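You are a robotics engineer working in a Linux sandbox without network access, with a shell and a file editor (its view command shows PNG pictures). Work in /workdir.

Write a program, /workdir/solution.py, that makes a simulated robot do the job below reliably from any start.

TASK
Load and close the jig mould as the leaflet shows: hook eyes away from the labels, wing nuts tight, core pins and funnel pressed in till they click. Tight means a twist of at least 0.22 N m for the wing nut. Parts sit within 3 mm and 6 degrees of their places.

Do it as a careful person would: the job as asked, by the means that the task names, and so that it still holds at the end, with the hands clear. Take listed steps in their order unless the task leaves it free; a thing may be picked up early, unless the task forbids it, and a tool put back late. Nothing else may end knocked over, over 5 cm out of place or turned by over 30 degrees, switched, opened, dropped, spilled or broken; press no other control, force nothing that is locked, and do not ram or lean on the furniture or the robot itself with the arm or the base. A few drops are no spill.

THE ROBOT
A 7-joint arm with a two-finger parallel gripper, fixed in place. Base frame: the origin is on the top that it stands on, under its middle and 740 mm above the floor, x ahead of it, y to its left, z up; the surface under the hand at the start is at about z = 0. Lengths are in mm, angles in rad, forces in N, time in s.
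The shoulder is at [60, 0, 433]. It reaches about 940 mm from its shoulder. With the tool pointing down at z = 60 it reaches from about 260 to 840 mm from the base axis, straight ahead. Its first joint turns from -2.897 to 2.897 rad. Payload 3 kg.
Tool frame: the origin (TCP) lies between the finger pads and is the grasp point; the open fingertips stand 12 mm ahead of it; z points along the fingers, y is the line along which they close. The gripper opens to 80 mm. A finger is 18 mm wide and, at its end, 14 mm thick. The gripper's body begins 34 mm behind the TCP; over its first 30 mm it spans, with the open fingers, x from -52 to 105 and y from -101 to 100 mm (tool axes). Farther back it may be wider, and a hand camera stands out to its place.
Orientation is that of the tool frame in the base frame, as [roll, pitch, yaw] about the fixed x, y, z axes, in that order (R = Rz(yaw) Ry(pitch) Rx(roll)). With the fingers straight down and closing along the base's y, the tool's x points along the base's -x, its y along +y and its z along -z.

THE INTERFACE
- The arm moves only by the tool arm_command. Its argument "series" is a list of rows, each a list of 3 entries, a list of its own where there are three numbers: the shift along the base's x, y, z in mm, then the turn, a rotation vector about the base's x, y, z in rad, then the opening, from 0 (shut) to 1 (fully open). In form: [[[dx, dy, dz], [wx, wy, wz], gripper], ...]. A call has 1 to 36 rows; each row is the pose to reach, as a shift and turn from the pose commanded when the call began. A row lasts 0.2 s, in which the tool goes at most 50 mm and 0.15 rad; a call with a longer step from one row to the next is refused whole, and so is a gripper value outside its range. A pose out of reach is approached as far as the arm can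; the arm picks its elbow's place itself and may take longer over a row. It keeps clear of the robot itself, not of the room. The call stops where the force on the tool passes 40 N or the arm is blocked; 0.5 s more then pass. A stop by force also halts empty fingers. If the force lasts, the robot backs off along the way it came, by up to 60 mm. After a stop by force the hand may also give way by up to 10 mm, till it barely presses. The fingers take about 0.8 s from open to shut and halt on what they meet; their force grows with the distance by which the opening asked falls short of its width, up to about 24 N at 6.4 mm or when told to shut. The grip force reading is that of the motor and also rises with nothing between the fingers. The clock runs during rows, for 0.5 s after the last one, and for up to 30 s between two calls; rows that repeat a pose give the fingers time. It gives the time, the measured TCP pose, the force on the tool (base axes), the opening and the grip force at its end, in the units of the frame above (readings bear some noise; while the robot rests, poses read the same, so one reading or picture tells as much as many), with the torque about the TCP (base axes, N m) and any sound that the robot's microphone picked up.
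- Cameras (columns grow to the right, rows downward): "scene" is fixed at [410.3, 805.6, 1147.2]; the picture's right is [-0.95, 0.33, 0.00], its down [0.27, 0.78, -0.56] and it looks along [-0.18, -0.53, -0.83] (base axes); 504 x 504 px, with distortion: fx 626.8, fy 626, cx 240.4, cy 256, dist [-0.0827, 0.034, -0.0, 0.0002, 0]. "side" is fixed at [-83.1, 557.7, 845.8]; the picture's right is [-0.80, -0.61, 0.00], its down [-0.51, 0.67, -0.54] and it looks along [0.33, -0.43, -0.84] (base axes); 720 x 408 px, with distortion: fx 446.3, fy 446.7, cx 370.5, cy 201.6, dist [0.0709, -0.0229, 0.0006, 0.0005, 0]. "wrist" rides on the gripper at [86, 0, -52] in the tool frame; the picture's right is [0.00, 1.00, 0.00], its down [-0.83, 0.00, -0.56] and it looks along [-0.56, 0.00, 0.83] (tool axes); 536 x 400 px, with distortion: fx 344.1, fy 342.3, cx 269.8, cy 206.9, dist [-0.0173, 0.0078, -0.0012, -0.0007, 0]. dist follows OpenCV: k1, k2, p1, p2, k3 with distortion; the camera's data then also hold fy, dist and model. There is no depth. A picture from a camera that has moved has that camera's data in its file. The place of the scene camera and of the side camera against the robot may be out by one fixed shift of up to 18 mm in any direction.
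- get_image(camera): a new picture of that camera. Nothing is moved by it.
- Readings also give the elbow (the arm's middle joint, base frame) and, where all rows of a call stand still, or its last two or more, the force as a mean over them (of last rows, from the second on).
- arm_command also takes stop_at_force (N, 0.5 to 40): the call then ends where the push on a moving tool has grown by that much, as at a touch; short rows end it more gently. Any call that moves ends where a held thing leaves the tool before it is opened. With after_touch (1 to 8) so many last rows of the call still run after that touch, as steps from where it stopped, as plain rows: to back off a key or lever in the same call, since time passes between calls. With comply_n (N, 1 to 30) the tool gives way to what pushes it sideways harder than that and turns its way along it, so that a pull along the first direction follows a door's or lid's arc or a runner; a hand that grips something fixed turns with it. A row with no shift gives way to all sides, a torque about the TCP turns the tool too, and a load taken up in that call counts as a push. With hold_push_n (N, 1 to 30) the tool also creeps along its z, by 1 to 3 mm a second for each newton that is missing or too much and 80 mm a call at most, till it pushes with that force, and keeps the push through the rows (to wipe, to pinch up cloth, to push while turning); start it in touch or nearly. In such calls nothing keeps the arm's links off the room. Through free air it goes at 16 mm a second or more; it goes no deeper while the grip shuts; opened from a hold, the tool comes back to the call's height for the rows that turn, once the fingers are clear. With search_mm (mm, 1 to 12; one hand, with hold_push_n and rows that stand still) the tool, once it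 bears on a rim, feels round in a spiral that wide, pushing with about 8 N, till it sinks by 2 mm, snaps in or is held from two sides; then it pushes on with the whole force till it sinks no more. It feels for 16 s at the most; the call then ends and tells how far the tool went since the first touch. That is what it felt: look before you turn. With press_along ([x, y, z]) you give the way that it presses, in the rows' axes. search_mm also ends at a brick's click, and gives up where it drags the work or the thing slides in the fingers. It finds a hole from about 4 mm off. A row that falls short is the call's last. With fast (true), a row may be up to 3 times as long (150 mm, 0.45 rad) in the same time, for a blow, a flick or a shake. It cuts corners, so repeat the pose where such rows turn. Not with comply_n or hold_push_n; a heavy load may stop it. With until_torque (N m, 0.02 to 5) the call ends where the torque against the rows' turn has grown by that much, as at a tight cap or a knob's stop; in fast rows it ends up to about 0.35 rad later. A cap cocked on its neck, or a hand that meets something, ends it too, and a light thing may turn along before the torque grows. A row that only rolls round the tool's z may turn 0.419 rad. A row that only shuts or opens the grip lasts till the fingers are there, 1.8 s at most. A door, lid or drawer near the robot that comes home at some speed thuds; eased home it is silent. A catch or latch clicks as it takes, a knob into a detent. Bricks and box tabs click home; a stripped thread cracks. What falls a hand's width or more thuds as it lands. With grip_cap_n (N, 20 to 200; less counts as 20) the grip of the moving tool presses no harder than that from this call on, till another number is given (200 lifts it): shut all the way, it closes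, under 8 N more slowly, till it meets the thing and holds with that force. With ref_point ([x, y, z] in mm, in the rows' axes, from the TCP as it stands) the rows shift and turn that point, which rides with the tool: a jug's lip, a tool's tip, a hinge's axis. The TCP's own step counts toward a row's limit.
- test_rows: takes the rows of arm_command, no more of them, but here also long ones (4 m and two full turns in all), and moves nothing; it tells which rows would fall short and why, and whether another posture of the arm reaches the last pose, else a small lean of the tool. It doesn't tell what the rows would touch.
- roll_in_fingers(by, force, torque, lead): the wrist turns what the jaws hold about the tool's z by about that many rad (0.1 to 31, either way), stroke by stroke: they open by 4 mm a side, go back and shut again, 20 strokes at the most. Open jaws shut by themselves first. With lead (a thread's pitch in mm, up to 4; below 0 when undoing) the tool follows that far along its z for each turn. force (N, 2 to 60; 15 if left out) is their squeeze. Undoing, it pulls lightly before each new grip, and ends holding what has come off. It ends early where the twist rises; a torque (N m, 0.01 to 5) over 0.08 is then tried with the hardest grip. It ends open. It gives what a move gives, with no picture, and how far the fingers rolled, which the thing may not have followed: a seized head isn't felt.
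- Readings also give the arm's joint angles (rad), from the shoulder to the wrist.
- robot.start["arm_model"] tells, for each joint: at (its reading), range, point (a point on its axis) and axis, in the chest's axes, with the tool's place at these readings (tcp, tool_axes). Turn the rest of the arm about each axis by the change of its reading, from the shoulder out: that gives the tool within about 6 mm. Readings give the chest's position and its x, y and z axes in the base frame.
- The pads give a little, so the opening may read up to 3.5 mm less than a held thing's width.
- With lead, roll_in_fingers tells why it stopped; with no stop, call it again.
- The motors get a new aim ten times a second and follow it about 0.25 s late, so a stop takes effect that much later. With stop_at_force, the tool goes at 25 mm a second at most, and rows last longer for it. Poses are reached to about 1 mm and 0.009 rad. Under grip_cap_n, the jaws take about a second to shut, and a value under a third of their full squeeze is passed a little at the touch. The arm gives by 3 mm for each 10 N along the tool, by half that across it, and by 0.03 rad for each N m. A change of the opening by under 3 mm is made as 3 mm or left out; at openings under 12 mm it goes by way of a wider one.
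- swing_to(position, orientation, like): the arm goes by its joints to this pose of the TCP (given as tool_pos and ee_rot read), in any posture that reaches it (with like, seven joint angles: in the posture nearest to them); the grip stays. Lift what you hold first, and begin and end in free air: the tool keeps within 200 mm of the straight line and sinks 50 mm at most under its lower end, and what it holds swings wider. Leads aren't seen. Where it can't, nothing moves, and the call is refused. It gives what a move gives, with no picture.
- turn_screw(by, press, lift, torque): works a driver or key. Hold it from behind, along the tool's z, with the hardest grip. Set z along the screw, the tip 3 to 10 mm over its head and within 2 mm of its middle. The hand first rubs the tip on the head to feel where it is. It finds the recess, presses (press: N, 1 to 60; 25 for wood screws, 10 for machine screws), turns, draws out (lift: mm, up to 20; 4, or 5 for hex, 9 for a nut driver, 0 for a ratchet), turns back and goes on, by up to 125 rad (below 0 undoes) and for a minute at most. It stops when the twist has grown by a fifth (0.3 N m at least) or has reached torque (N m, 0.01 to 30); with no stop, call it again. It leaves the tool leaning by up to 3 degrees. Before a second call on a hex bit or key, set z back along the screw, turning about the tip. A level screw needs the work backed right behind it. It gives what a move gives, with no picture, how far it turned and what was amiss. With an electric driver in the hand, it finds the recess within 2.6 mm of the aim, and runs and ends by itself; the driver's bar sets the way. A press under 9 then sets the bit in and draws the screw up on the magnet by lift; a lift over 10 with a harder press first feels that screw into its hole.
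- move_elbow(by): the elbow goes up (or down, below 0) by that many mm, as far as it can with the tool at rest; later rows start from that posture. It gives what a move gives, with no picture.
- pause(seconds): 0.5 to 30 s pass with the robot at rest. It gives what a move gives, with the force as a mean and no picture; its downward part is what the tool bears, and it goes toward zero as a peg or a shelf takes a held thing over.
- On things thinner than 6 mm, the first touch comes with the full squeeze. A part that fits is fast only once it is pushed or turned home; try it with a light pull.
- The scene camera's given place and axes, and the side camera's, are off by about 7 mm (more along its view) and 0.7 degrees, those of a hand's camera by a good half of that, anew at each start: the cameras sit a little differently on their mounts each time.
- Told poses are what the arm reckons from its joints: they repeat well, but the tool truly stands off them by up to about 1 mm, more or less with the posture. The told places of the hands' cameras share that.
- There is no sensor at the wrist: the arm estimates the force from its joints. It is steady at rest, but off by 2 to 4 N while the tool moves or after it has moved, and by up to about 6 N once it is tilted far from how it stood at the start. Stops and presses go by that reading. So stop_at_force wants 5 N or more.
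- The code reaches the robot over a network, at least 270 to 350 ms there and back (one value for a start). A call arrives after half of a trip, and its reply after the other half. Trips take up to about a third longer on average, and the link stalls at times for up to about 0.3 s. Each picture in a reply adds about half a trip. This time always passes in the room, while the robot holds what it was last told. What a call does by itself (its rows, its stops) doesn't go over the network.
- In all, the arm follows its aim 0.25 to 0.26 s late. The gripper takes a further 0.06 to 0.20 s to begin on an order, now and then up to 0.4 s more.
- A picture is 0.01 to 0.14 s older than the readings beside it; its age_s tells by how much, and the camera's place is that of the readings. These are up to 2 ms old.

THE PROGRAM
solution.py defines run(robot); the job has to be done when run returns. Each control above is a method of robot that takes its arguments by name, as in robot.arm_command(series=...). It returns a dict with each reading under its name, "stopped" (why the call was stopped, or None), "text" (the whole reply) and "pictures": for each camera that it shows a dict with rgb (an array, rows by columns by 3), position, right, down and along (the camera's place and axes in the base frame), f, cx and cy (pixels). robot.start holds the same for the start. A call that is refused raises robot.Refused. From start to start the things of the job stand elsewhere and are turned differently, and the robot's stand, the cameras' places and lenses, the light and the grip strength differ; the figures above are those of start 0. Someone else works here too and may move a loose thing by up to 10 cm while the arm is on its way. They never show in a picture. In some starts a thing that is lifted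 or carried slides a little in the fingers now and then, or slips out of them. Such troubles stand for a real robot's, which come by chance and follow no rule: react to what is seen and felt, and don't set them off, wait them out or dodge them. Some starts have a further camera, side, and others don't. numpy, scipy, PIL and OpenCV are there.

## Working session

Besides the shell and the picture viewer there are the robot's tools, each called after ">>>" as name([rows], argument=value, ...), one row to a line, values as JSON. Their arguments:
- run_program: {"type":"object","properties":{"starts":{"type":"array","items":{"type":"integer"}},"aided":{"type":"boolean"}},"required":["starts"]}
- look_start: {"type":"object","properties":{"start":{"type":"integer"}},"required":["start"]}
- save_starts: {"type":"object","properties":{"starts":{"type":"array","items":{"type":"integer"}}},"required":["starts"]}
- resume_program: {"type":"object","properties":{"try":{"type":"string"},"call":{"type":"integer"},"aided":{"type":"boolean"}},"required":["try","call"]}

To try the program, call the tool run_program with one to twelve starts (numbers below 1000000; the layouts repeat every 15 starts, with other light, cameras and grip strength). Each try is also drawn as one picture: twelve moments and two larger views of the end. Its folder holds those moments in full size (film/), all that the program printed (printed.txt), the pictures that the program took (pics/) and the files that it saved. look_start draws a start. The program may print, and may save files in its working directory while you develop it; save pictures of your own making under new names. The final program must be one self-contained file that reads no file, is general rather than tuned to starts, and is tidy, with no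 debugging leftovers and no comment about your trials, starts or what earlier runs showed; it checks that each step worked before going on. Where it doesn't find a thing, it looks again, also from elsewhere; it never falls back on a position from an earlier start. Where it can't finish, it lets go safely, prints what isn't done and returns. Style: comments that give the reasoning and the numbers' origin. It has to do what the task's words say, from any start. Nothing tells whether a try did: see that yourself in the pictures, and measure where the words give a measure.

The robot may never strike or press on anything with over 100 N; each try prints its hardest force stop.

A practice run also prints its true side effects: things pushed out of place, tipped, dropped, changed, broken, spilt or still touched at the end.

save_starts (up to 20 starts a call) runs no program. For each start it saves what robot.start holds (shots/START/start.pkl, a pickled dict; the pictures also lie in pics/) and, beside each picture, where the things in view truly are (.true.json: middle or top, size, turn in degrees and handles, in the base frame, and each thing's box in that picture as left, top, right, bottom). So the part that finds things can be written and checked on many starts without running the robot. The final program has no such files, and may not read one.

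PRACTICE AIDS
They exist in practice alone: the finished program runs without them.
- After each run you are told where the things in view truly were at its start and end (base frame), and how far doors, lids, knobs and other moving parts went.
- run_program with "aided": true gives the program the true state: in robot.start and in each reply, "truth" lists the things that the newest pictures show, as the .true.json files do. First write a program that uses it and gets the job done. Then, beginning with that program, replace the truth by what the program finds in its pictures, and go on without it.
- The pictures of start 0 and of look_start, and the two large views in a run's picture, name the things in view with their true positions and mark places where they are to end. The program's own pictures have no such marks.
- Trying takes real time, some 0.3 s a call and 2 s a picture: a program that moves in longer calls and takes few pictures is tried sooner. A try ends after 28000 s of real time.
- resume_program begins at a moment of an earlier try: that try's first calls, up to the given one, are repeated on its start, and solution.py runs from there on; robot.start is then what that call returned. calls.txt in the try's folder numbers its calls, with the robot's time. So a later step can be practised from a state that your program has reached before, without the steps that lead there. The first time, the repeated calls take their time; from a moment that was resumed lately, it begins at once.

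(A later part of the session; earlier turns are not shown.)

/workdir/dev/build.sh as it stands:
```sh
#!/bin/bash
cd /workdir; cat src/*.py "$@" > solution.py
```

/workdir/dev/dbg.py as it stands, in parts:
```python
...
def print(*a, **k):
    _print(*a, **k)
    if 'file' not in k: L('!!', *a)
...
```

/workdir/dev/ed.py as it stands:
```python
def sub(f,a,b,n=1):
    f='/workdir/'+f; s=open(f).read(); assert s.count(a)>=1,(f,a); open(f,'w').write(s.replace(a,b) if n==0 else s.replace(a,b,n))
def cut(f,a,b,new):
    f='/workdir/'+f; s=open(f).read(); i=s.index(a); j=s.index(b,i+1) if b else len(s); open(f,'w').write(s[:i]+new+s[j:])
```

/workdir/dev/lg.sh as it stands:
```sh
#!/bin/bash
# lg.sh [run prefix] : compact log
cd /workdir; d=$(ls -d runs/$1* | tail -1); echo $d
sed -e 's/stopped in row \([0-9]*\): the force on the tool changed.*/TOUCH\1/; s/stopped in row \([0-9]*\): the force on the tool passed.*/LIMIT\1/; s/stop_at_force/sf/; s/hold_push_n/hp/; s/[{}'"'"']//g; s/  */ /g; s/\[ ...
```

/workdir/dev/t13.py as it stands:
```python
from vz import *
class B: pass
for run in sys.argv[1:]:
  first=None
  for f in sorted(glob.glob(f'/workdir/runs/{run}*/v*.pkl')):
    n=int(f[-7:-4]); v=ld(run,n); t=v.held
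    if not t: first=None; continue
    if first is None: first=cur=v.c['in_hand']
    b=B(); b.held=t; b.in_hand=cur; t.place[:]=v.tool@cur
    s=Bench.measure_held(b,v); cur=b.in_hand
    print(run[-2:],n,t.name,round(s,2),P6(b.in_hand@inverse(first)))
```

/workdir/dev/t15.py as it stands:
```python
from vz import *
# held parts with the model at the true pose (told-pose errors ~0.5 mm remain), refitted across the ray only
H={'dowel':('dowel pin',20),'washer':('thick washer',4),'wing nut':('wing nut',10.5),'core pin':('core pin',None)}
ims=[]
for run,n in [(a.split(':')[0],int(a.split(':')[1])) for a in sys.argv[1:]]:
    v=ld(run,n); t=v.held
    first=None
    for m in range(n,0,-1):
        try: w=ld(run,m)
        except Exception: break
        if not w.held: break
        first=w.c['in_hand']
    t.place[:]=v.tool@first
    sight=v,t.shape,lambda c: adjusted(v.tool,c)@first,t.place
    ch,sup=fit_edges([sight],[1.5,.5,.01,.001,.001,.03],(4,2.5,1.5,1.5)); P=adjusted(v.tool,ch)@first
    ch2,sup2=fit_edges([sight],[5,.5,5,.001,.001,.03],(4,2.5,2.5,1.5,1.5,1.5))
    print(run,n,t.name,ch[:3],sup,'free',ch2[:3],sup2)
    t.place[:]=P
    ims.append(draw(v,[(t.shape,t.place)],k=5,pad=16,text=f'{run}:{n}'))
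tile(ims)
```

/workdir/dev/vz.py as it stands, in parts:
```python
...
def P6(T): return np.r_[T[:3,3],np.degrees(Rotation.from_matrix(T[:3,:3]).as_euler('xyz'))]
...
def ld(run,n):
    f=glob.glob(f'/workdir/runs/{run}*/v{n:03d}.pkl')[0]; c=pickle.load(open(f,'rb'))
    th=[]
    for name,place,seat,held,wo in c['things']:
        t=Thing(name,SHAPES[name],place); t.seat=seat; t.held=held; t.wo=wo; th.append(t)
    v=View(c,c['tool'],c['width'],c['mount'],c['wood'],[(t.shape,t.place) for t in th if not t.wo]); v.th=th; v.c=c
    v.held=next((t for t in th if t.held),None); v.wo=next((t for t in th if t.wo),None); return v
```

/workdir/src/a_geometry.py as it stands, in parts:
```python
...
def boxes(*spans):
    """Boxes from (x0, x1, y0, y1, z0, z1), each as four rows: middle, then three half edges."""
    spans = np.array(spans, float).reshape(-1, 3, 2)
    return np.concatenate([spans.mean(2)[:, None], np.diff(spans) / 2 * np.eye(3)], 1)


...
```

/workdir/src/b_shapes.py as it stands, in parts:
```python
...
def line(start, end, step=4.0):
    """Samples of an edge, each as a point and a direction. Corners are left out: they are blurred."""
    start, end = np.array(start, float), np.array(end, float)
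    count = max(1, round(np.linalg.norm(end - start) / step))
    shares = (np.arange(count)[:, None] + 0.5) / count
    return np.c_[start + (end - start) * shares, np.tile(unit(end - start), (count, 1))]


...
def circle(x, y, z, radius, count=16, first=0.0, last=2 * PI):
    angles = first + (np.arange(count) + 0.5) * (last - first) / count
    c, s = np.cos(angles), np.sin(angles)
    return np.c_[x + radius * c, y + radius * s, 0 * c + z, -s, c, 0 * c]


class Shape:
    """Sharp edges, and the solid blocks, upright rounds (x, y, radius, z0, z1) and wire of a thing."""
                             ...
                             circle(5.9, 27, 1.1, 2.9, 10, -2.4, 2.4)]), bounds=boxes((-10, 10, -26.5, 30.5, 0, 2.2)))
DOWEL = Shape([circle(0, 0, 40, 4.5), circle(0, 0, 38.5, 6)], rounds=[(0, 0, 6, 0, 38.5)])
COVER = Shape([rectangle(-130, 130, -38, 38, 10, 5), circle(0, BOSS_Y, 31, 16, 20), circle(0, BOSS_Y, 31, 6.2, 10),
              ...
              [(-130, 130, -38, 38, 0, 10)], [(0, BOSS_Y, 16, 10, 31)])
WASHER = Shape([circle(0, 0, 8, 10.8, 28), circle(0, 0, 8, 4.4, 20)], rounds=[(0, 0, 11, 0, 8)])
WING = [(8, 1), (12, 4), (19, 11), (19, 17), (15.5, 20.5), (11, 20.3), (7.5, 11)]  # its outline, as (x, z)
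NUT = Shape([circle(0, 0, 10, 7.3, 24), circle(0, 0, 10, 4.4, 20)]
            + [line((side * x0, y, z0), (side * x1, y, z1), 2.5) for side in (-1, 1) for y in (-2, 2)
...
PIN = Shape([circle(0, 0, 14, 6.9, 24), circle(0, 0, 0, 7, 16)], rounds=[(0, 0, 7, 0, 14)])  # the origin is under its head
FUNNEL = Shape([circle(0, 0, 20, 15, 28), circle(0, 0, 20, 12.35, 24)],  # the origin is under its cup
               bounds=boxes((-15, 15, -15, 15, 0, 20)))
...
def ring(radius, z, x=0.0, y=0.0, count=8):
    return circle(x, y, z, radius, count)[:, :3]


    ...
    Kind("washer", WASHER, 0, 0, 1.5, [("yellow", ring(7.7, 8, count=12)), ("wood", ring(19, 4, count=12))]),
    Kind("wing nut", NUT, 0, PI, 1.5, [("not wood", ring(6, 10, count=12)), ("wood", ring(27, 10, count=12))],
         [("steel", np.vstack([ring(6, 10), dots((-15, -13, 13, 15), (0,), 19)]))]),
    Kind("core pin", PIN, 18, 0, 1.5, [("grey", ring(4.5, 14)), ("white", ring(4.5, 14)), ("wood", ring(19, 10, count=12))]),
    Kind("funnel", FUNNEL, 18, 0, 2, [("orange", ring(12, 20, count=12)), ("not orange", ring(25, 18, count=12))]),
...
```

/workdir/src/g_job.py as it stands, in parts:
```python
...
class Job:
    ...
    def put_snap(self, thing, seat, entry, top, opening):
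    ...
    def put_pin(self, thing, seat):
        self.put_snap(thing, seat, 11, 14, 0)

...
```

View /workdir/view/m1.png

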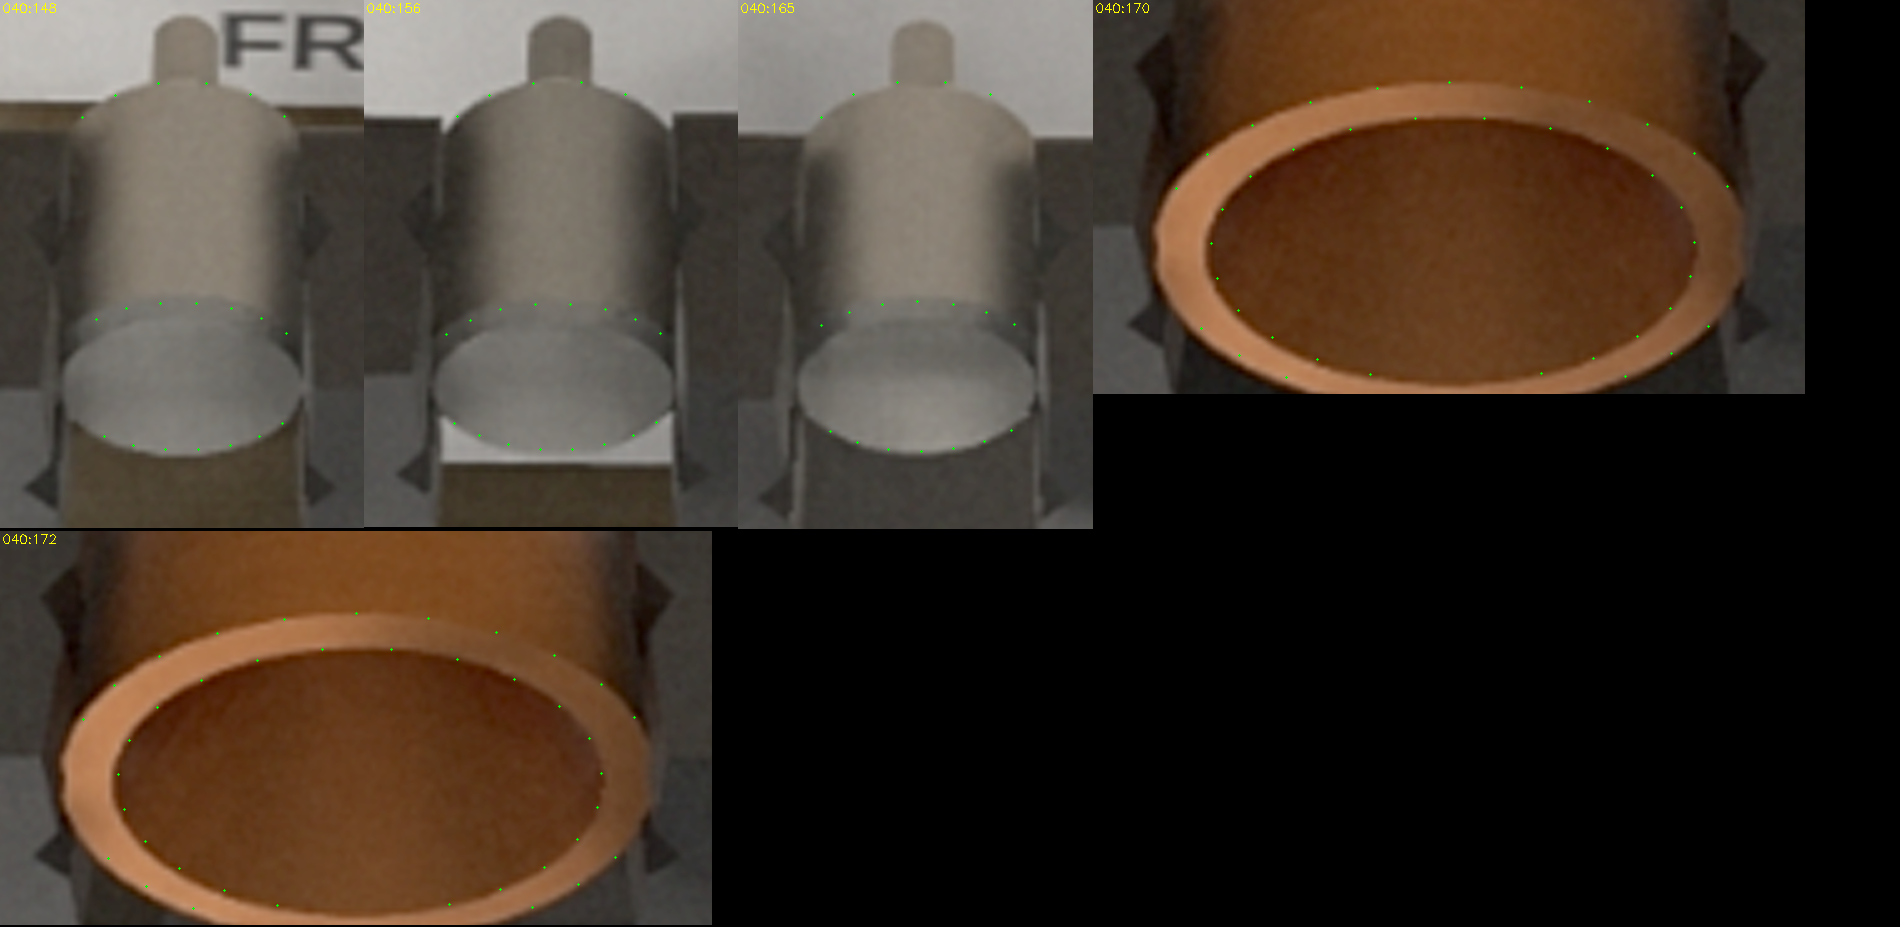

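```bash
cd /workdir/dev; python - <<'E'
from ed import *
sub('src/b_shapes.py','DOWEL = Shape([circle(0, 0, 40, 4.5), circle(0, 0, 38.5, 6)], rounds=[(0, 0, 6, 0, 38.5)])',
 'DOWEL = Shape([circle(0, 0, 40, 4.5), circle(0, 0, 38.5, 6), circle(0, 0, 1.3, 6, 24)], rounds=[(0, 0, 6, 1.3, 38.5)],\n              bounds=boxes((-6, 6, -6, 6, 0, 40)))')
sub('src/b_shapes.py','WASHER = Shape([circle(0, 0, 8, 10.8, 28), circle(0, 0, 8, 4.4, 20)], rounds=[(0, 0, 11, 0, 8)])',
 'WASHER = Shape([circle(0, 0, 8, 10.35, 28), circle(0, 0, 8, 5.3, 20), circle(0, 0, 0.5, 11, 28)], rounds=[(0, 0, 11, 0, 7.5)])')
cut('src/b_shapes.py','NUT = Shape(','FUNNEL = Shape','''NUT = Shape([circle(0, 0, 10, 7.4, 28), circle(0, 0, 10, 5.25, 20), circle(0, 0, 0.7, 8, 28)]
            + [line((side * x0, y, z0), (side * x1, y, z1), 3) for side in (-1, 1) for y in (-2, 2)
               for (x0, z0), (x1, z1) in zip(WING[1:], WING[2:])]
            + [line((side * x, -1.5, z), (side * x, 1.5, z), 1.5) for side in (-1, 1) for x, z in WING[2:-1]],
            [span for side in (-1, 1) for span in ((*sorted((side * 11.5, side * 18)), -2, 2, 10, 18.5),
                                                   (*sorted((side * 8, side * 12)), -2, 2, 4, 12))],
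            [(0, 0, 8, 0, 9.5)], bounds=boxes((-19, 19, -2, 2, 0, 21), (-8, 8, -8, 8, 0, 10)))
PIN = Shape([circle(0, 0, 14, 6.35, 24), circle(0, 0, 13.3, 7, 24), circle(0, 0, 0.5, 7, 24)],  # the origin is under its head
            rounds=[(0, 0, 7, 0, 13.3)])
''')
E
./build.sh; python t15.py 040:76 040:93 040:96 040:107 040:118 040:148 040:156 040:165; python t13.py 040
```

```text
040 76 dowel [-0.41  0.04 -0.  ] [0.86] free [ 0.26  0.07 -0.45] [0.88]
040 93 washer [-0.36 -0.04 -0.  ] [0.97] free [ 0.05 -0.04 -0.3 ] [0.97]
040 96 washer [-0.34 -0.05 -0.  ] [0.92] free [ 0.13 -0.04 -0.34] [0.94]
040 107 wing nut [ 0.4  -0.11 -0.  ] [0.59] free [ 1.37 -0.09 -0.65] [0.57]
040 118 wing nut [-1.59 -0.05 -0.  ] [0.66] free [-0.13 -0.03 -1.  ] [0.7]
040 148 core pin [-0.21 -0.13  0.  ] [0.28] free [ 2.72  0.12 -2.72] [0.7]
040 156 core pin [-0.16 -0.    0.  ] [0.23] free [ 3.81  0.11 -3.45] [0.56]
040 165 core pin [ 0.06 -0.03  0.  ] [0.68] free [ 2.35 -0.03 -1.34] [0.75]
40 76 dowel 0.88 [-0.05  0.02 -0.25 -0.11  0.13 -0.  ]
40 77 dowel 0.84 [-0.01  0.01 -0.27 -0.2   0.11 -0.  ]
40 78 dowel 0.84 [ 0.02  0.01 -0.29 -0.2   0.07 -0.  ]
40 79 dowel 0.73 [ 0.02 -0.   -0.28 -0.08  0.05  0.  ]
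40 82 dowel 0.85 [ 0.15 -0.11 -0.08 -0.03  0.15 -0.  ]
40 83 dowel 0.72 [ 0.1  -0.12 -0.04 -0.01  0.02 -0.  ]
40 84 dowel 0.85 [ 0.12 -0.12 -0.06  0.01 -0.04 -0.  ]
40 85 dowel 0.83 [ 0.14 -0.13 -0.06  0.01 -0.02 -0.  ]
40 88 cover 0.72 [ 0.6   0.02 -1.48 -0.08  0.62  0.24]
40 89 cover 0.69 [ 0.52  0.05 -1.36 -0.09  0.57  0.24]
40 93 washer 0.97 [-0.12 -0.04 -0.17  0.04 -0.12 -0.  ]
40 94 washer 0.97 [-0.08 -0.05 -0.2   0.05 -0.1  -0.  ]
40 95 washer 0.96 [-0.08 -0.04 -0.2   0.05 -0.08 -0.  ]
40 96 washer 0.94 [-0.01 -0.04 -0.23  0.06 -0.08 -0.  ]
40 100 washer 0.8 [-0.74 -0.02 -0.37  0.05  0.34 -0.  ]
40 101 washer 0.81 [-0.77 -0.01 -0.39  0.05  0.62 -0.  ]
40 102 washer 0.79 [-0.72 -0.   -0.42  0.05  0.74 -0.  ]
40 103 washer 0.8 [-0.7   0.01 -0.44  0.07  0.81 -0.  ]
40 107 wing nut 0.61 [ 0.34 -0.11  0.05 -0.08 -0.4   0.18]
40 108 wing nut 0.69 [ 0.36 -0.1   0.03 -0.07 -0.54  0.07]
40 109 wing nut 0.65 [ 0.35 -0.07  0.03 -0.08 -0.51 -0.07]
40 110 wing nut 0.65 [ 0.4  -0.1  -0.02 -0.13 -0.4  -0.01]
40 118 wing nut 0.69 [-0.72 -0.04 -0.57 -0.01 -0.24 -0.33]
40 119 wing nut 0.63 [-0.66 -0.02 -0.63  0.02 -0.14 -0.63]
40 120 wing nut 0.62 [-0.6  -0.02 -0.67  0.07 -0.05 -0.74]
40 121 wing nut 0.63 [-0.55 -0.02 -0.72  0.11 -0.03 -0.8 ]
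40 148 core pin 0.72 [ 2.95  0.08 -2.89  0.05  0.93  0.02]
40 149 core pin 0.75 [ 3.33  0.16 -3.15  0.06  0.66  0.04]
40 150 core pin 0.73 [ 3.37  0.21 -3.2   0.08  0.71  0.04]
40 153 core pin 0.67 [ 2.17  0.02 -2.36  0.05  1.    0.  ]
40 154 core pin 0.69 [ 2.27 -0.05 -2.46  0.05  1.14 -0.  ]
40 155 core pin 0.67 [ 2.42 -0.07 -2.52  0.04  1.28 -0.  ]
40 156 core pin 0.66 [ 2.53 -0.08 -2.6   0.02  1.31 -0.01]
40 159 core pin 0.77 [ 3.25  0.08 -3.11 -0.01  2.35  0.01]
40 160 core pin 0.67 [ 3.27  0.13 -3.15 -0.05  2.24  0.02]
40 161 core pin 0.72 [ 3.34  0.1  -3.21 -0.08  2.13  0.02]
40 162 core pin 0.7 [ 3.36  0.12 -3.18 -0.09  2.13  0.02]
40 165 core pin 0.7 [ 0.01 -0.02  0.03  0.   -0.08  0.  ]
40 166 core pin 0.67 [-0.12  0.01  0.02 -0.03 -0.01 -0.  ]
40 167 core pin 0.66 [-0.16 -0.05  0.07 -0.05  0.06  0.  ]
40 170 funnel 0.98 [ 0.25 -0.01 -0.21  0.25 -0.35 -0.  ]
40 171 funnel 0.97 [ 0.41 -0.01 -0.32  0.4  -0.38 -0.  ]
40 172 funnel 0.97 [ 0.55 -0.01 -0.4   0.48 -0.34 -0.  ]
```

View /workdir/view/m1.png

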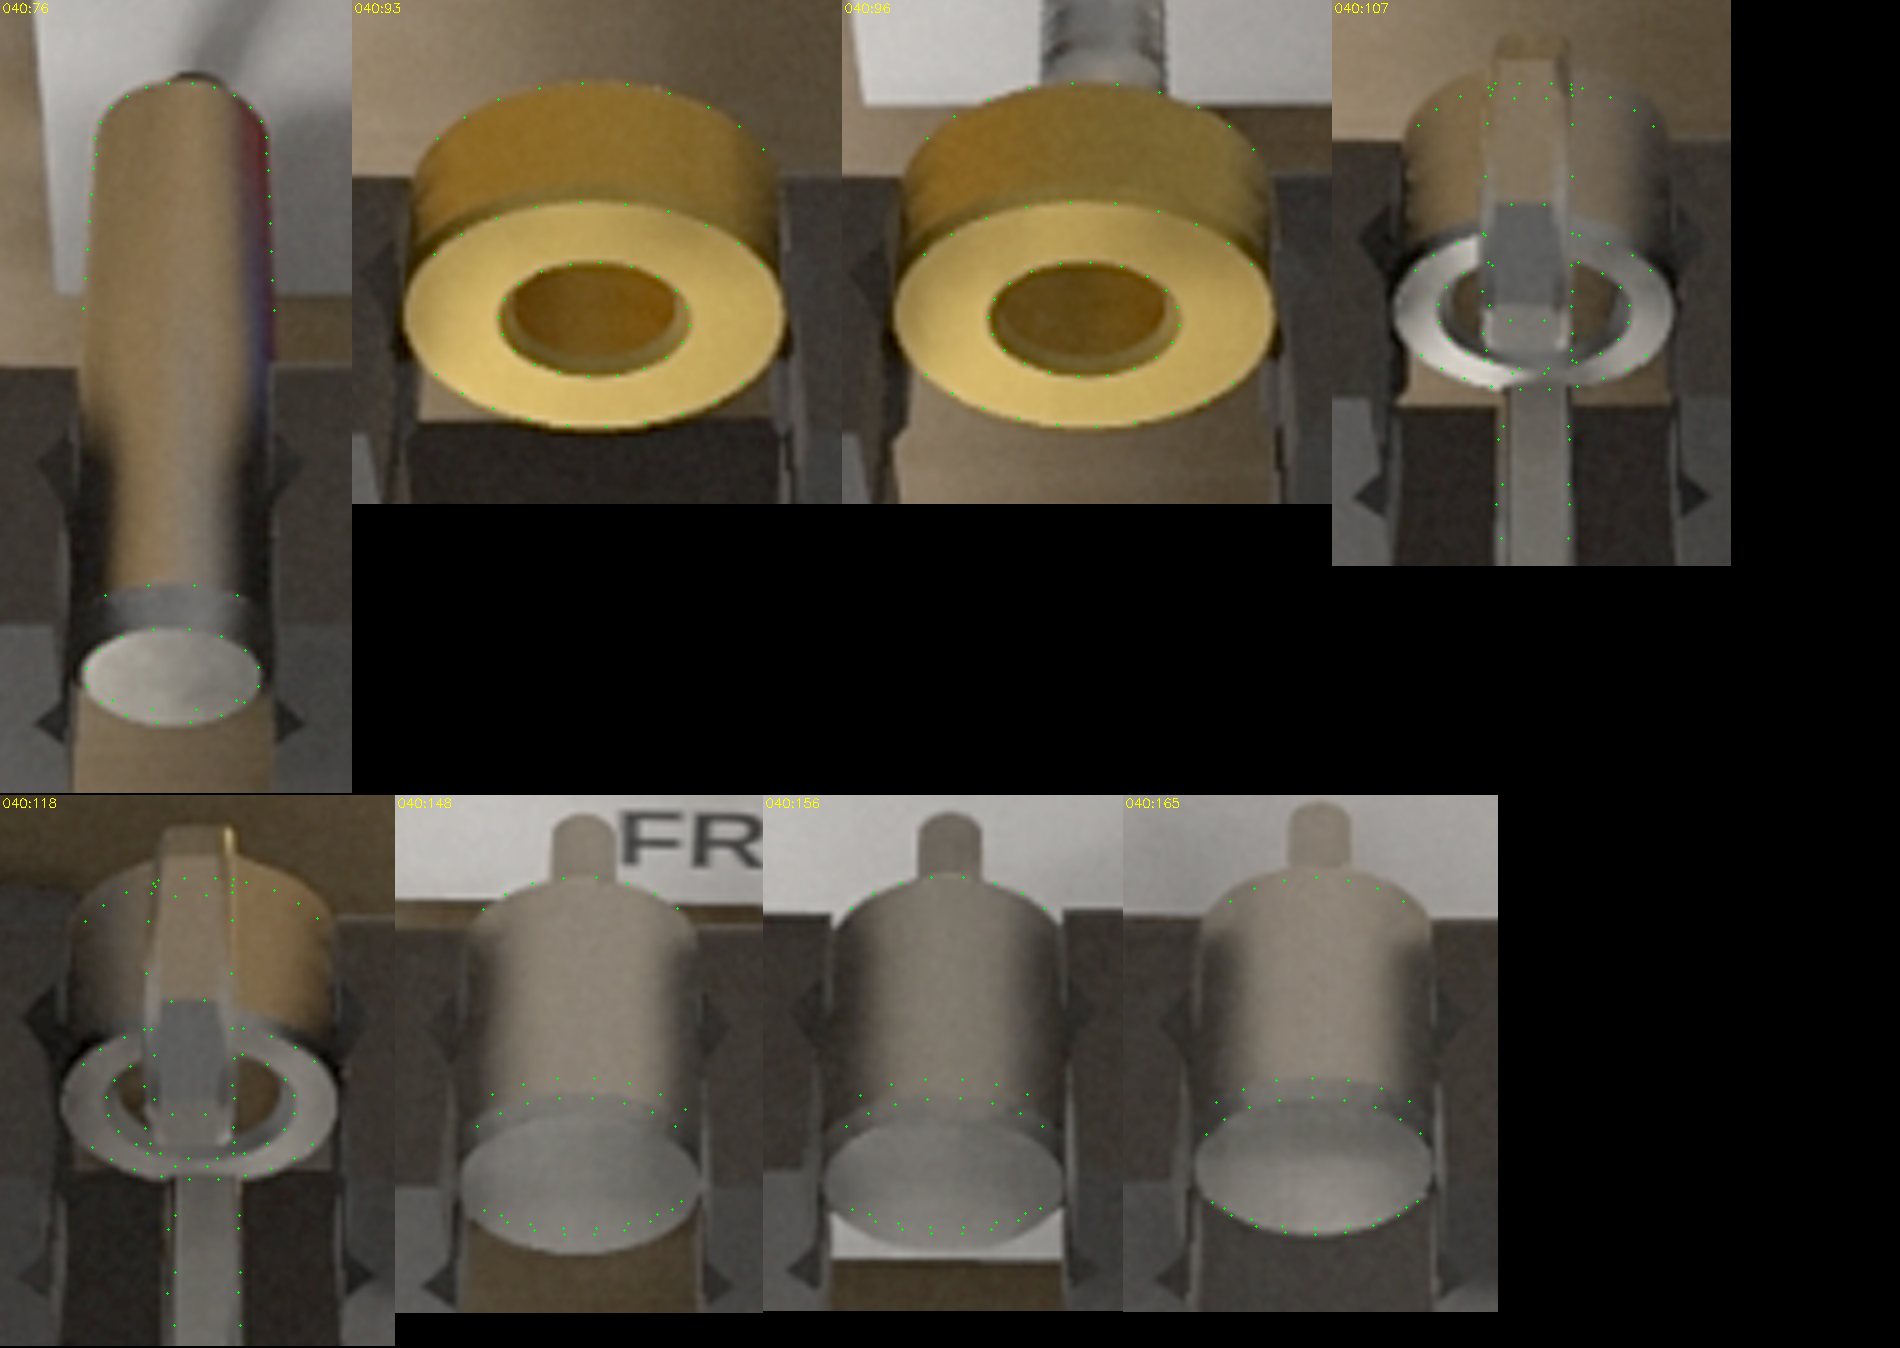

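```bash
cd /workdir/dev; python - <<'E'
from vz import *
seen=set()
for n in (105,106,107,146,147,148,149,150,151,152,168,169,170):
    v=ld('040',n)
    for t in v.c['truth']:
        if t['name'] in ('core pin','wing nut','funnel','pour funnel') or 'pin' in t['name'] or 'funnel' in t['name']:
            k=(t['name'],tuple(t['centre']))
            if k not in seen: seen.add(k); print(n,{a:b for a,b in t.items() if a not in('box',)})
    if v.held: print('   held',P6(v.held.place))
E
cd ..; W=170 dev/lg.sh 040 | sed -n '/== 19/,$p' | grep -v mould
```

```text
105 {'name': 'dowel pin', 'centre': [268.0, -46.0, 34.0], 'size': [12.0, 12.0, 40.0], 'yaw': 127.0, 'tilt': 1, 'foot_top_z': [14.0, 54.0]}
105 {'name': 'dowel pin', 'centre': [269.0, 180.0, 34.0], 'size': [12.0, 12.0, 40.0], 'yaw': 146.0, 'tilt': 1, 'foot_top_z': [14.0, 54.0]}
105 {'name': 'wing nut', 'centre': [314.0, 334.0, 11.0], 'size': [38.0, 16.0, 21.0], 'yaw': -49.0, 'tilt': 0, 'foot_top_z': [0.0, 21.0]}
105 {'name': 'wing nut', 'centre': [335.0, 413.0, 11.0], 'size': [38.0, 16.0, 21.0], 'yaw': -106.0, 'tilt': 0, 'foot_top_z': [0.0, 21.0]}
105 {'name': 'core pin', 'centre': [303.0, -178.0, 21.0], 'size': [14.0, 14.0, 24.0], 'yaw': -85.0, 'tilt': 0, 'foot_top_z': [9.0, 33.0]}
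107 {'name': 'wing nut', 'centre': [227.0, 182.0, 111.0], 'size': [38.0, 16.0, 21.0], 'yaw': 0.0, 'tilt': 0, 'foot_top_z': [100.0, 121.0]}
   held [225.28 182.62 100.26  -0.12   0.22 179.88]
146 {'name': 'dowel pin', 'centre': [268.0, -47.0, 34.0], 'size': [12.0, 12.0, 40.0], 'yaw': 125.0, 'tilt': 0, 'foot_top_z': [14.0, 54.0]}
146 {'name': 'dowel pin', 'centre': [269.0, 179.0, 34.0], 'size': [12.0, 12.0, 40.0], 'yaw': 146.0, 'tilt': 0, 'foot_top_z': [14.0, 54.0]}
146 {'name': 'wing nut', 'centre': [225.0, -47.0, 68.0], 'size': [38.0, 16.0, 21.0], 'yaw': -55.0, 'tilt': 0, 'foot_top_z': [57.0, 79.0]}
146 {'name': 'wing nut', 'centre': [225.0, 179.0, 64.0], 'size': [38.0, 16.0, 21.0], 'yaw': 156.0, 'tilt': 0, 'foot_top_z': [53.0, 75.0]}
   held [ 268.1   145.07  100.64   -0.14    0.01 -134.76]
   held [ 267.15  143.28   61.75   -0.09   -0.17 -135.73]
   held [ 268.46  143.69   62.88   -0.02    0.14 -135.72]
168 {'name': 'core pin', 'centre': [267.0, 48.0, 51.0], 'size': [14.0, 14.0, 24.0], 'yaw': -41.0, 'tilt': 1, 'foot_top_z': [38.0, 63.0]}
   held [ 234.93   66.75   96.94    0.04   -0.27 -135.41]
[1098] == 19 core pin 1 t 1776.3 cpu 36 wall 2418
[1105] v146 measure core pin True 
[1107] v147 measure core pin True 
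[1109] cmd sf: 7 z 32.0 F [-1.7, 0.0, 1.8] T -0.03 w 28.1 
[1110] picked core pin [0. 0. 14. 180. 0. 135.] w 12.7 q [-0.72 0.66 -0.06 2.72 -0.17 -0.24 0.18]
[1116] v148 held 0.71 [0.9 -0.1 -0.5 0. -2. -0.] 
[1119] v149 held 0.67 [0.9 -0.1 -0.6 -0. -2.2 -0.] 
[1121] v150 held 0.66 [0.9 -0.1 -0.6 0. -2.3 -0.] 
[1122] cmd sf: 6 z 69.6 F [0.0, 1.1, 1.6] T 0.01 w 12.5 TOUCH7
[1123] cmd hp: 20, search_mm: 4 z 60.0 F [0.3, -1.6, 2.1] T -0.04 w 13.0 stopped in row 5: it sank and bears again, or is held from t heard: snap
[1123] let go at -0.8
[1129] cmd sf: 6 z 73.6 F [-0.6, -0.3, 2.4] T -0.13 w 0.0 TOUCH13
[1130] cmd hp: 20 z 73.5 F [1.7, -0.7, 21.7] T -0.13 w 0.0 
[1132] pushed 0.1 False
[1132] == 20 core pin 2 t 1842.3 cpu 39 wall 2511
[1138] v151 measure core pin True 
[1140] v152 measure core pin True 
[1142] cmd sf: 7 z 31.8 F [-0.3, 0.4, 0.9] T -0.17 w 28.1 
[1143] picked core pin [0. 0. 14. 180. 0. 135.] w 12.7 q [-0.81 0.67 -0.06 2.62 -0.24 -0.15 0.15]
[1149] v153 held 0.75 [-0.6 0. -0.4 0. -0.5 -0.] 
[1152] v154 held 0.72 [-0.6 -0. -0.5 0. -0.8 0.] 
[1154] v155 held 0.77 [-0.5 -0.1 -0.6 0. -1.1 0.] 
[1156] v156 held 0.81 [-0.4 -0.1 -0.6 0. -1.4 0.] 
[1158] cmd sf: 6 z 70.6 F [-1.1, 0.6, 2.7] T -0.07 w 12.7 TOUCH7
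[1159] cmd hp: 20, search_mm: 4 z 61.0 F [0.1, -0.3, 2.0] T -0.01 w 12.7 stopped in row 5: it sank and bears again, or is held from t heard: snap
[1159] let go at -1.6
[1165] cmd sf: 6 z 74.7 F [1.0, 0.1, 0.9] T 0.05 w 0.0 TOUCH12
[1166] cmd hp: 20 z 74.5 F [0.7, -1.1, 20.6] T 0.06 w 0.0 
[1168] pushed -0.7 False
[1168] == 21 core pin 3 t 1904.3 cpu 42 wall 2610
[1173] v157 measure core pin True 
[1175] v158 measure core pin True 
[1177] cmd sf: 7 z 31.4 F [-0.6, -0.1, 1.7] T -0.14 w 28.1 
[1178] picked core pin [0. 0. 14. 180. 0. -45.] w 12.7 q [-0.91 0.69 0.03 2.46 -2.17 0.02 -1.08]
[1183] v159 held 0.9 [-0.7 -0. -0.8 0. -0.6 0.] 
[1186] v160 held 0.86 [-0.6 -0.1 -0.9 0. -0.9 0.] 
[1188] v161 held 0.82 [0.5 -0.1 -1.6 -0. -2. 0.] 
[1190] v162 held 0.82 [0.4 -0.1 -1.5 -0. -1.9 0.] 
[1192] cmd sf: 6 z 70.9 F [0.5, -0.6, 1.8] T -0.05 w 12.7 TOUCH7
[1193] cmd hp: 20, search_mm: 4 z 61.8 F [0.2, -0.4, 1.5] T -0.08 w 12.7 stopped in row 5: it sank and bears again, or is held from t heard: snap
[1193] let go at -0.3
[1199] cmd sf: 6 z 75.6 F [-0.8, 0.1, 1.0] T 0.03 w 0.0 TOUCH12
[1200] cmd hp: 20 z 75.4 F [1.4, 4.0, 20.2] T -0.02 w 0.0 
[1202] pushed -0.2 False
[1202] == 22 core pin 4 t 1955.3 cpu 44 wall 2705
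[1208] v163 measure core pin True 
[1210] v164 measure core pin True 
[1212] cmd sf: 7 z 31.9 F [-0.8, -0.3, 1.0] T -0.03 w 28.1 
[1213] picked core pin [0. 0. 14. 180. 0. 157.5] w 12.5 q [-0.93 0.68 -0.03 2.52 -0.25 -0.06 -0.3]
[1219] v165 held 0.82 [-1.2 -0.1 0.8 0. 3.9 0.] 
[1222] v166 held 0.77 [-1.2 -0.1 0.7 0. 4. 0.] 
[1224] v167 held 0.84 [-1.1 -0.1 0.7 0. 4.2 0.] 
[1225] cmd sf: 6 z 69.2 F [0.7, 1.6, -0.4] T -0.01 w 12.7 TOUCH8
[1226] cmd hp: 20, search_mm: 4 z 64.5 F [-1.7, -0.8, 0.7] T -0.01 w 12.7 stopped in row 5: it sank and bears again, or is held from t heard: snap
[1226] let go at 1.2
[1232] cmd sf: 6 z 76.4 F [0.1, 0.4, 0.6] T 0.03 w 0.0 TOUCH11
[1233] cmd hp: 20 z 75.9 F [0.7, -1.0, 21.4] T 0.02 w 0.0 
[1235] pushed 1.2 False
[1235] == 23 the funnel t 2011.0 cpu 47 wall 2791
[1241] v168 measure funnel True 
[1243] v169 measure funnel True 
[1245] cmd sf: 7 z 35.6 F [-0.6, -1.3, 1.0] T -0.06 w 46.0 
[1246] picked funnel [0. 0. 17. 180. 0. 135.] w 29.4 q [-0.81 0.68 0.01 2.48 -0.14 -0.01 0.12]
[1252] v170 held 0.98 [0.2 -0. 0.3 0.3 -0.4 -0.] 
[1255] v171 held 0.97 [0.3 -0. 0.2 0.4 -0.4 -0.] 
[1257] v172 held 0.97 [0.5 -0. 0.1 0.5 -0.3 -0.] 
[1258] cmd sf: 6 z 88.1 F [-1.3, -0.6, 2.5] T 0.11 w 29.4 TOUCH11
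[1259] cmd hp: 20, search_mm: 4 z 86.7 F [-0.2, 0.7, 1.0] T -0.11 w 29.4 stopped in row 5: it sank and bears again, or is held from t heard: snap
[1259] let go at 1.3
[1265] cmd sf: 6 z 101.8 F [-0.3, -1.3, 2.8] T 0.07 w 12.2 TOUCH11
[1266] cmd hp: 20 z 101.7 F [0.7, -2.0, 19.8] T 0.07 w 12.2 
[1268] pushed 1.4 False
[1268] == 24 clearing the hand t 2068.2 cpu 49 wall 2869
```

```bash
cd /workdir/dev; python - <<'E'
from ed import *
cut('src/b_shapes.py','WING = [','FUNNEL = Shape','''WING = [(8, 1), (12, 4), (19.2, 11), (19.2, 17.5), (15.5, 21), (11, 21), (7.5, 11)]  # its outline, as (x, z)
NUT = Shape([circle(0, 0, 11, 7.3, 28), circle(0, 0, 11, 5.2, 20), circle(0, 0, 0.5, 8, 28)]
            + [line((side * x0, y, z0), (side * x1, y, z1), 3) for side in (-1, 1) for y in (-2, 2)
               for (x0, z0), (x1, z1) in zip(WING[1:], WING[2:])]
            + [line((side * x, -1.5, z), (side * x, 1.5, z), 1.5) for side in (-1, 1) for x, z in WING[2:-1]],
            [span for side in (-1, 1) for span in ((*sorted((side * 11.5, side * 18)), -2, 2, 10, 18.5),
                                                   (*sorted((side * 8, side * 12)), -2, 2, 4, 12))],
            [(0, 0, 8, 0, 10.5)], bounds=boxes((-19, 19, -2, 2, 0, 21), (-8, 8, -8, 8, 0, 11)))
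PIN = Shape([circle(0, 0, 15, 6.3, 24), circle(0, 0, 14.3, 7, 24), circle(0, 0, 0.3, 7, 24)],  # the origin is under its head
            rounds=[(0, 0, 7, 0, 14.3)])
''')
sub('src/b_shapes.py','[("grey", ring(4.5, 14)), ("white", ring(4.5, 14))','[("grey", ring(4.5, 15)), ("white", ring(4.5, 15))')
sub('src/b_shapes.py','[("not wood", ring(6, 10, count=12))','[("not wood", ring(6, 11, count=12))')
sub('src/b_shapes.py','np.vstack([ring(6, 10), dots','np.vstack([ring(6, 11), dots')
sub('src/g_job.py','self.put_snap(thing, seat, 11, 14, 0)','self.put_snap(thing, seat, 9, 15, 0)')
E
./build.sh; sed -i 's/\[1.5,.5,.01,.001,.001,.03\],(4,2.5,1.5,1.5)/[2.5,.5,.01,.001,.001,.03],(6,4,2.5,1.5,1.5)/' t15.py; python t15.py 040:107 040:118 040:148 040:156 040:165; python t13.py 040 | grep -v -e dowel -e washer
```

```text
040 107 wing nut [ 1.92 -0.1  -0.  ] [0.69] free [ 2.09 -0.09 -0.11] [0.69]
040 118 wing nut [-0.03 -0.03 -0.  ] [0.74] free [ 0.55 -0.02 -0.43] [0.73]
040 148 core pin [-0.41 -0.09  0.  ] [0.73] free [-0.95 -0.1   0.37] [0.7]
040 156 core pin [-0.29 -0.06  0.  ] [0.73] free [-0.58 -0.06  0.18] [0.73]
040 165 core pin [ 1.63 -0.03  0.  ] [0.73] free [-0.81 -0.06  1.48] [0.81]
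40 88 cover 0.72 [ 0.6   0.02 -1.48 -0.08  0.62  0.24]
40 89 cover 0.69 [ 0.52  0.05 -1.36 -0.09  0.57  0.24]
40 107 wing nut 0.67 [ 1.11 -0.12  0.45 -0.07  0.16  0.18]
40 108 wing nut 0.76 [ 1.3  -0.09  0.39 -0.04 -0.16  0.12]
40 109 wing nut 0.71 [ 1.43 -0.05  0.31 -0.09 -0.28  0.05]
40 110 wing nut 0.71 [ 1.54 -0.09  0.24 -0.1  -0.34  0.05]
40 118 wing nut 0.75 [ 0.17 -0.02 -0.14 -0.07 -0.39 -0.27]
40 119 wing nut 0.74 [ 0.36 -0.02 -0.23  0.09 -0.48 -0.61]
40 120 wing nut 0.73 [ 0.44  0.   -0.29  0.28 -0.48 -0.71]
40 121 wing nut 0.74 [ 0.5   0.01 -0.34  0.38 -0.5  -0.78]
40 148 core pin 0.81 [-0.36 -0.06 -0.01  0.01 -0.33 -0.  ]
40 149 core pin 0.77 [-0.4  -0.07 -0.02 -0.   -0.55 -0.  ]
40 150 core pin 0.74 [-0.42 -0.09  0.   -0.   -0.69 -0.  ]
40 153 core pin 0.85 [-0.12 -0.03 -0.05  0.01 -0.13  0.  ]
40 154 core pin 0.79 [-0.23 -0.05 -0.04  0.02 -0.36  0.  ]
40 155 core pin 0.81 [-0.28 -0.08  0.    0.06 -0.48  0.  ]
40 156 core pin 0.78 [-0.32 -0.08  0.02  0.08 -0.63  0.  ]
40 159 core pin 0.84 [-0.3  -0.05 -0.04 -0.   -0.19  0.  ]
40 160 core pin 0.78 [-0.36 -0.05 -0.02 -0.   -0.26  0.  ]
40 161 core pin 0.74 [-0.3  -0.08 -0.09  0.   -0.4   0.  ]
40 162 core pin 0.8 [-0.34 -0.06 -0.03 -0.01 -0.41  0.  ]
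40 165 core pin 0.82 [ 0.53 -0.03  0.62 -0.02 -0.18  0.  ]
40 166 core pin 0.82 [ 0.25 -0.02  0.74 -0.06 -0.24  0.  ]
40 167 core pin 0.82 [ 0.04 -0.05  0.89 -0.08 -0.29  0.  ]
40 170 funnel 0.98 [ 0.25 -0.01 -0.21  0.25 -0.35 -0.  ]
40 171 funnel 0.97 [ 0.41 -0.01 -0.32  0.4  -0.38 -0.  ]
40 172 funnel 0.97 [ 0.55 -0.01 -0.4   0.48 -0.34 -0.  ]
```

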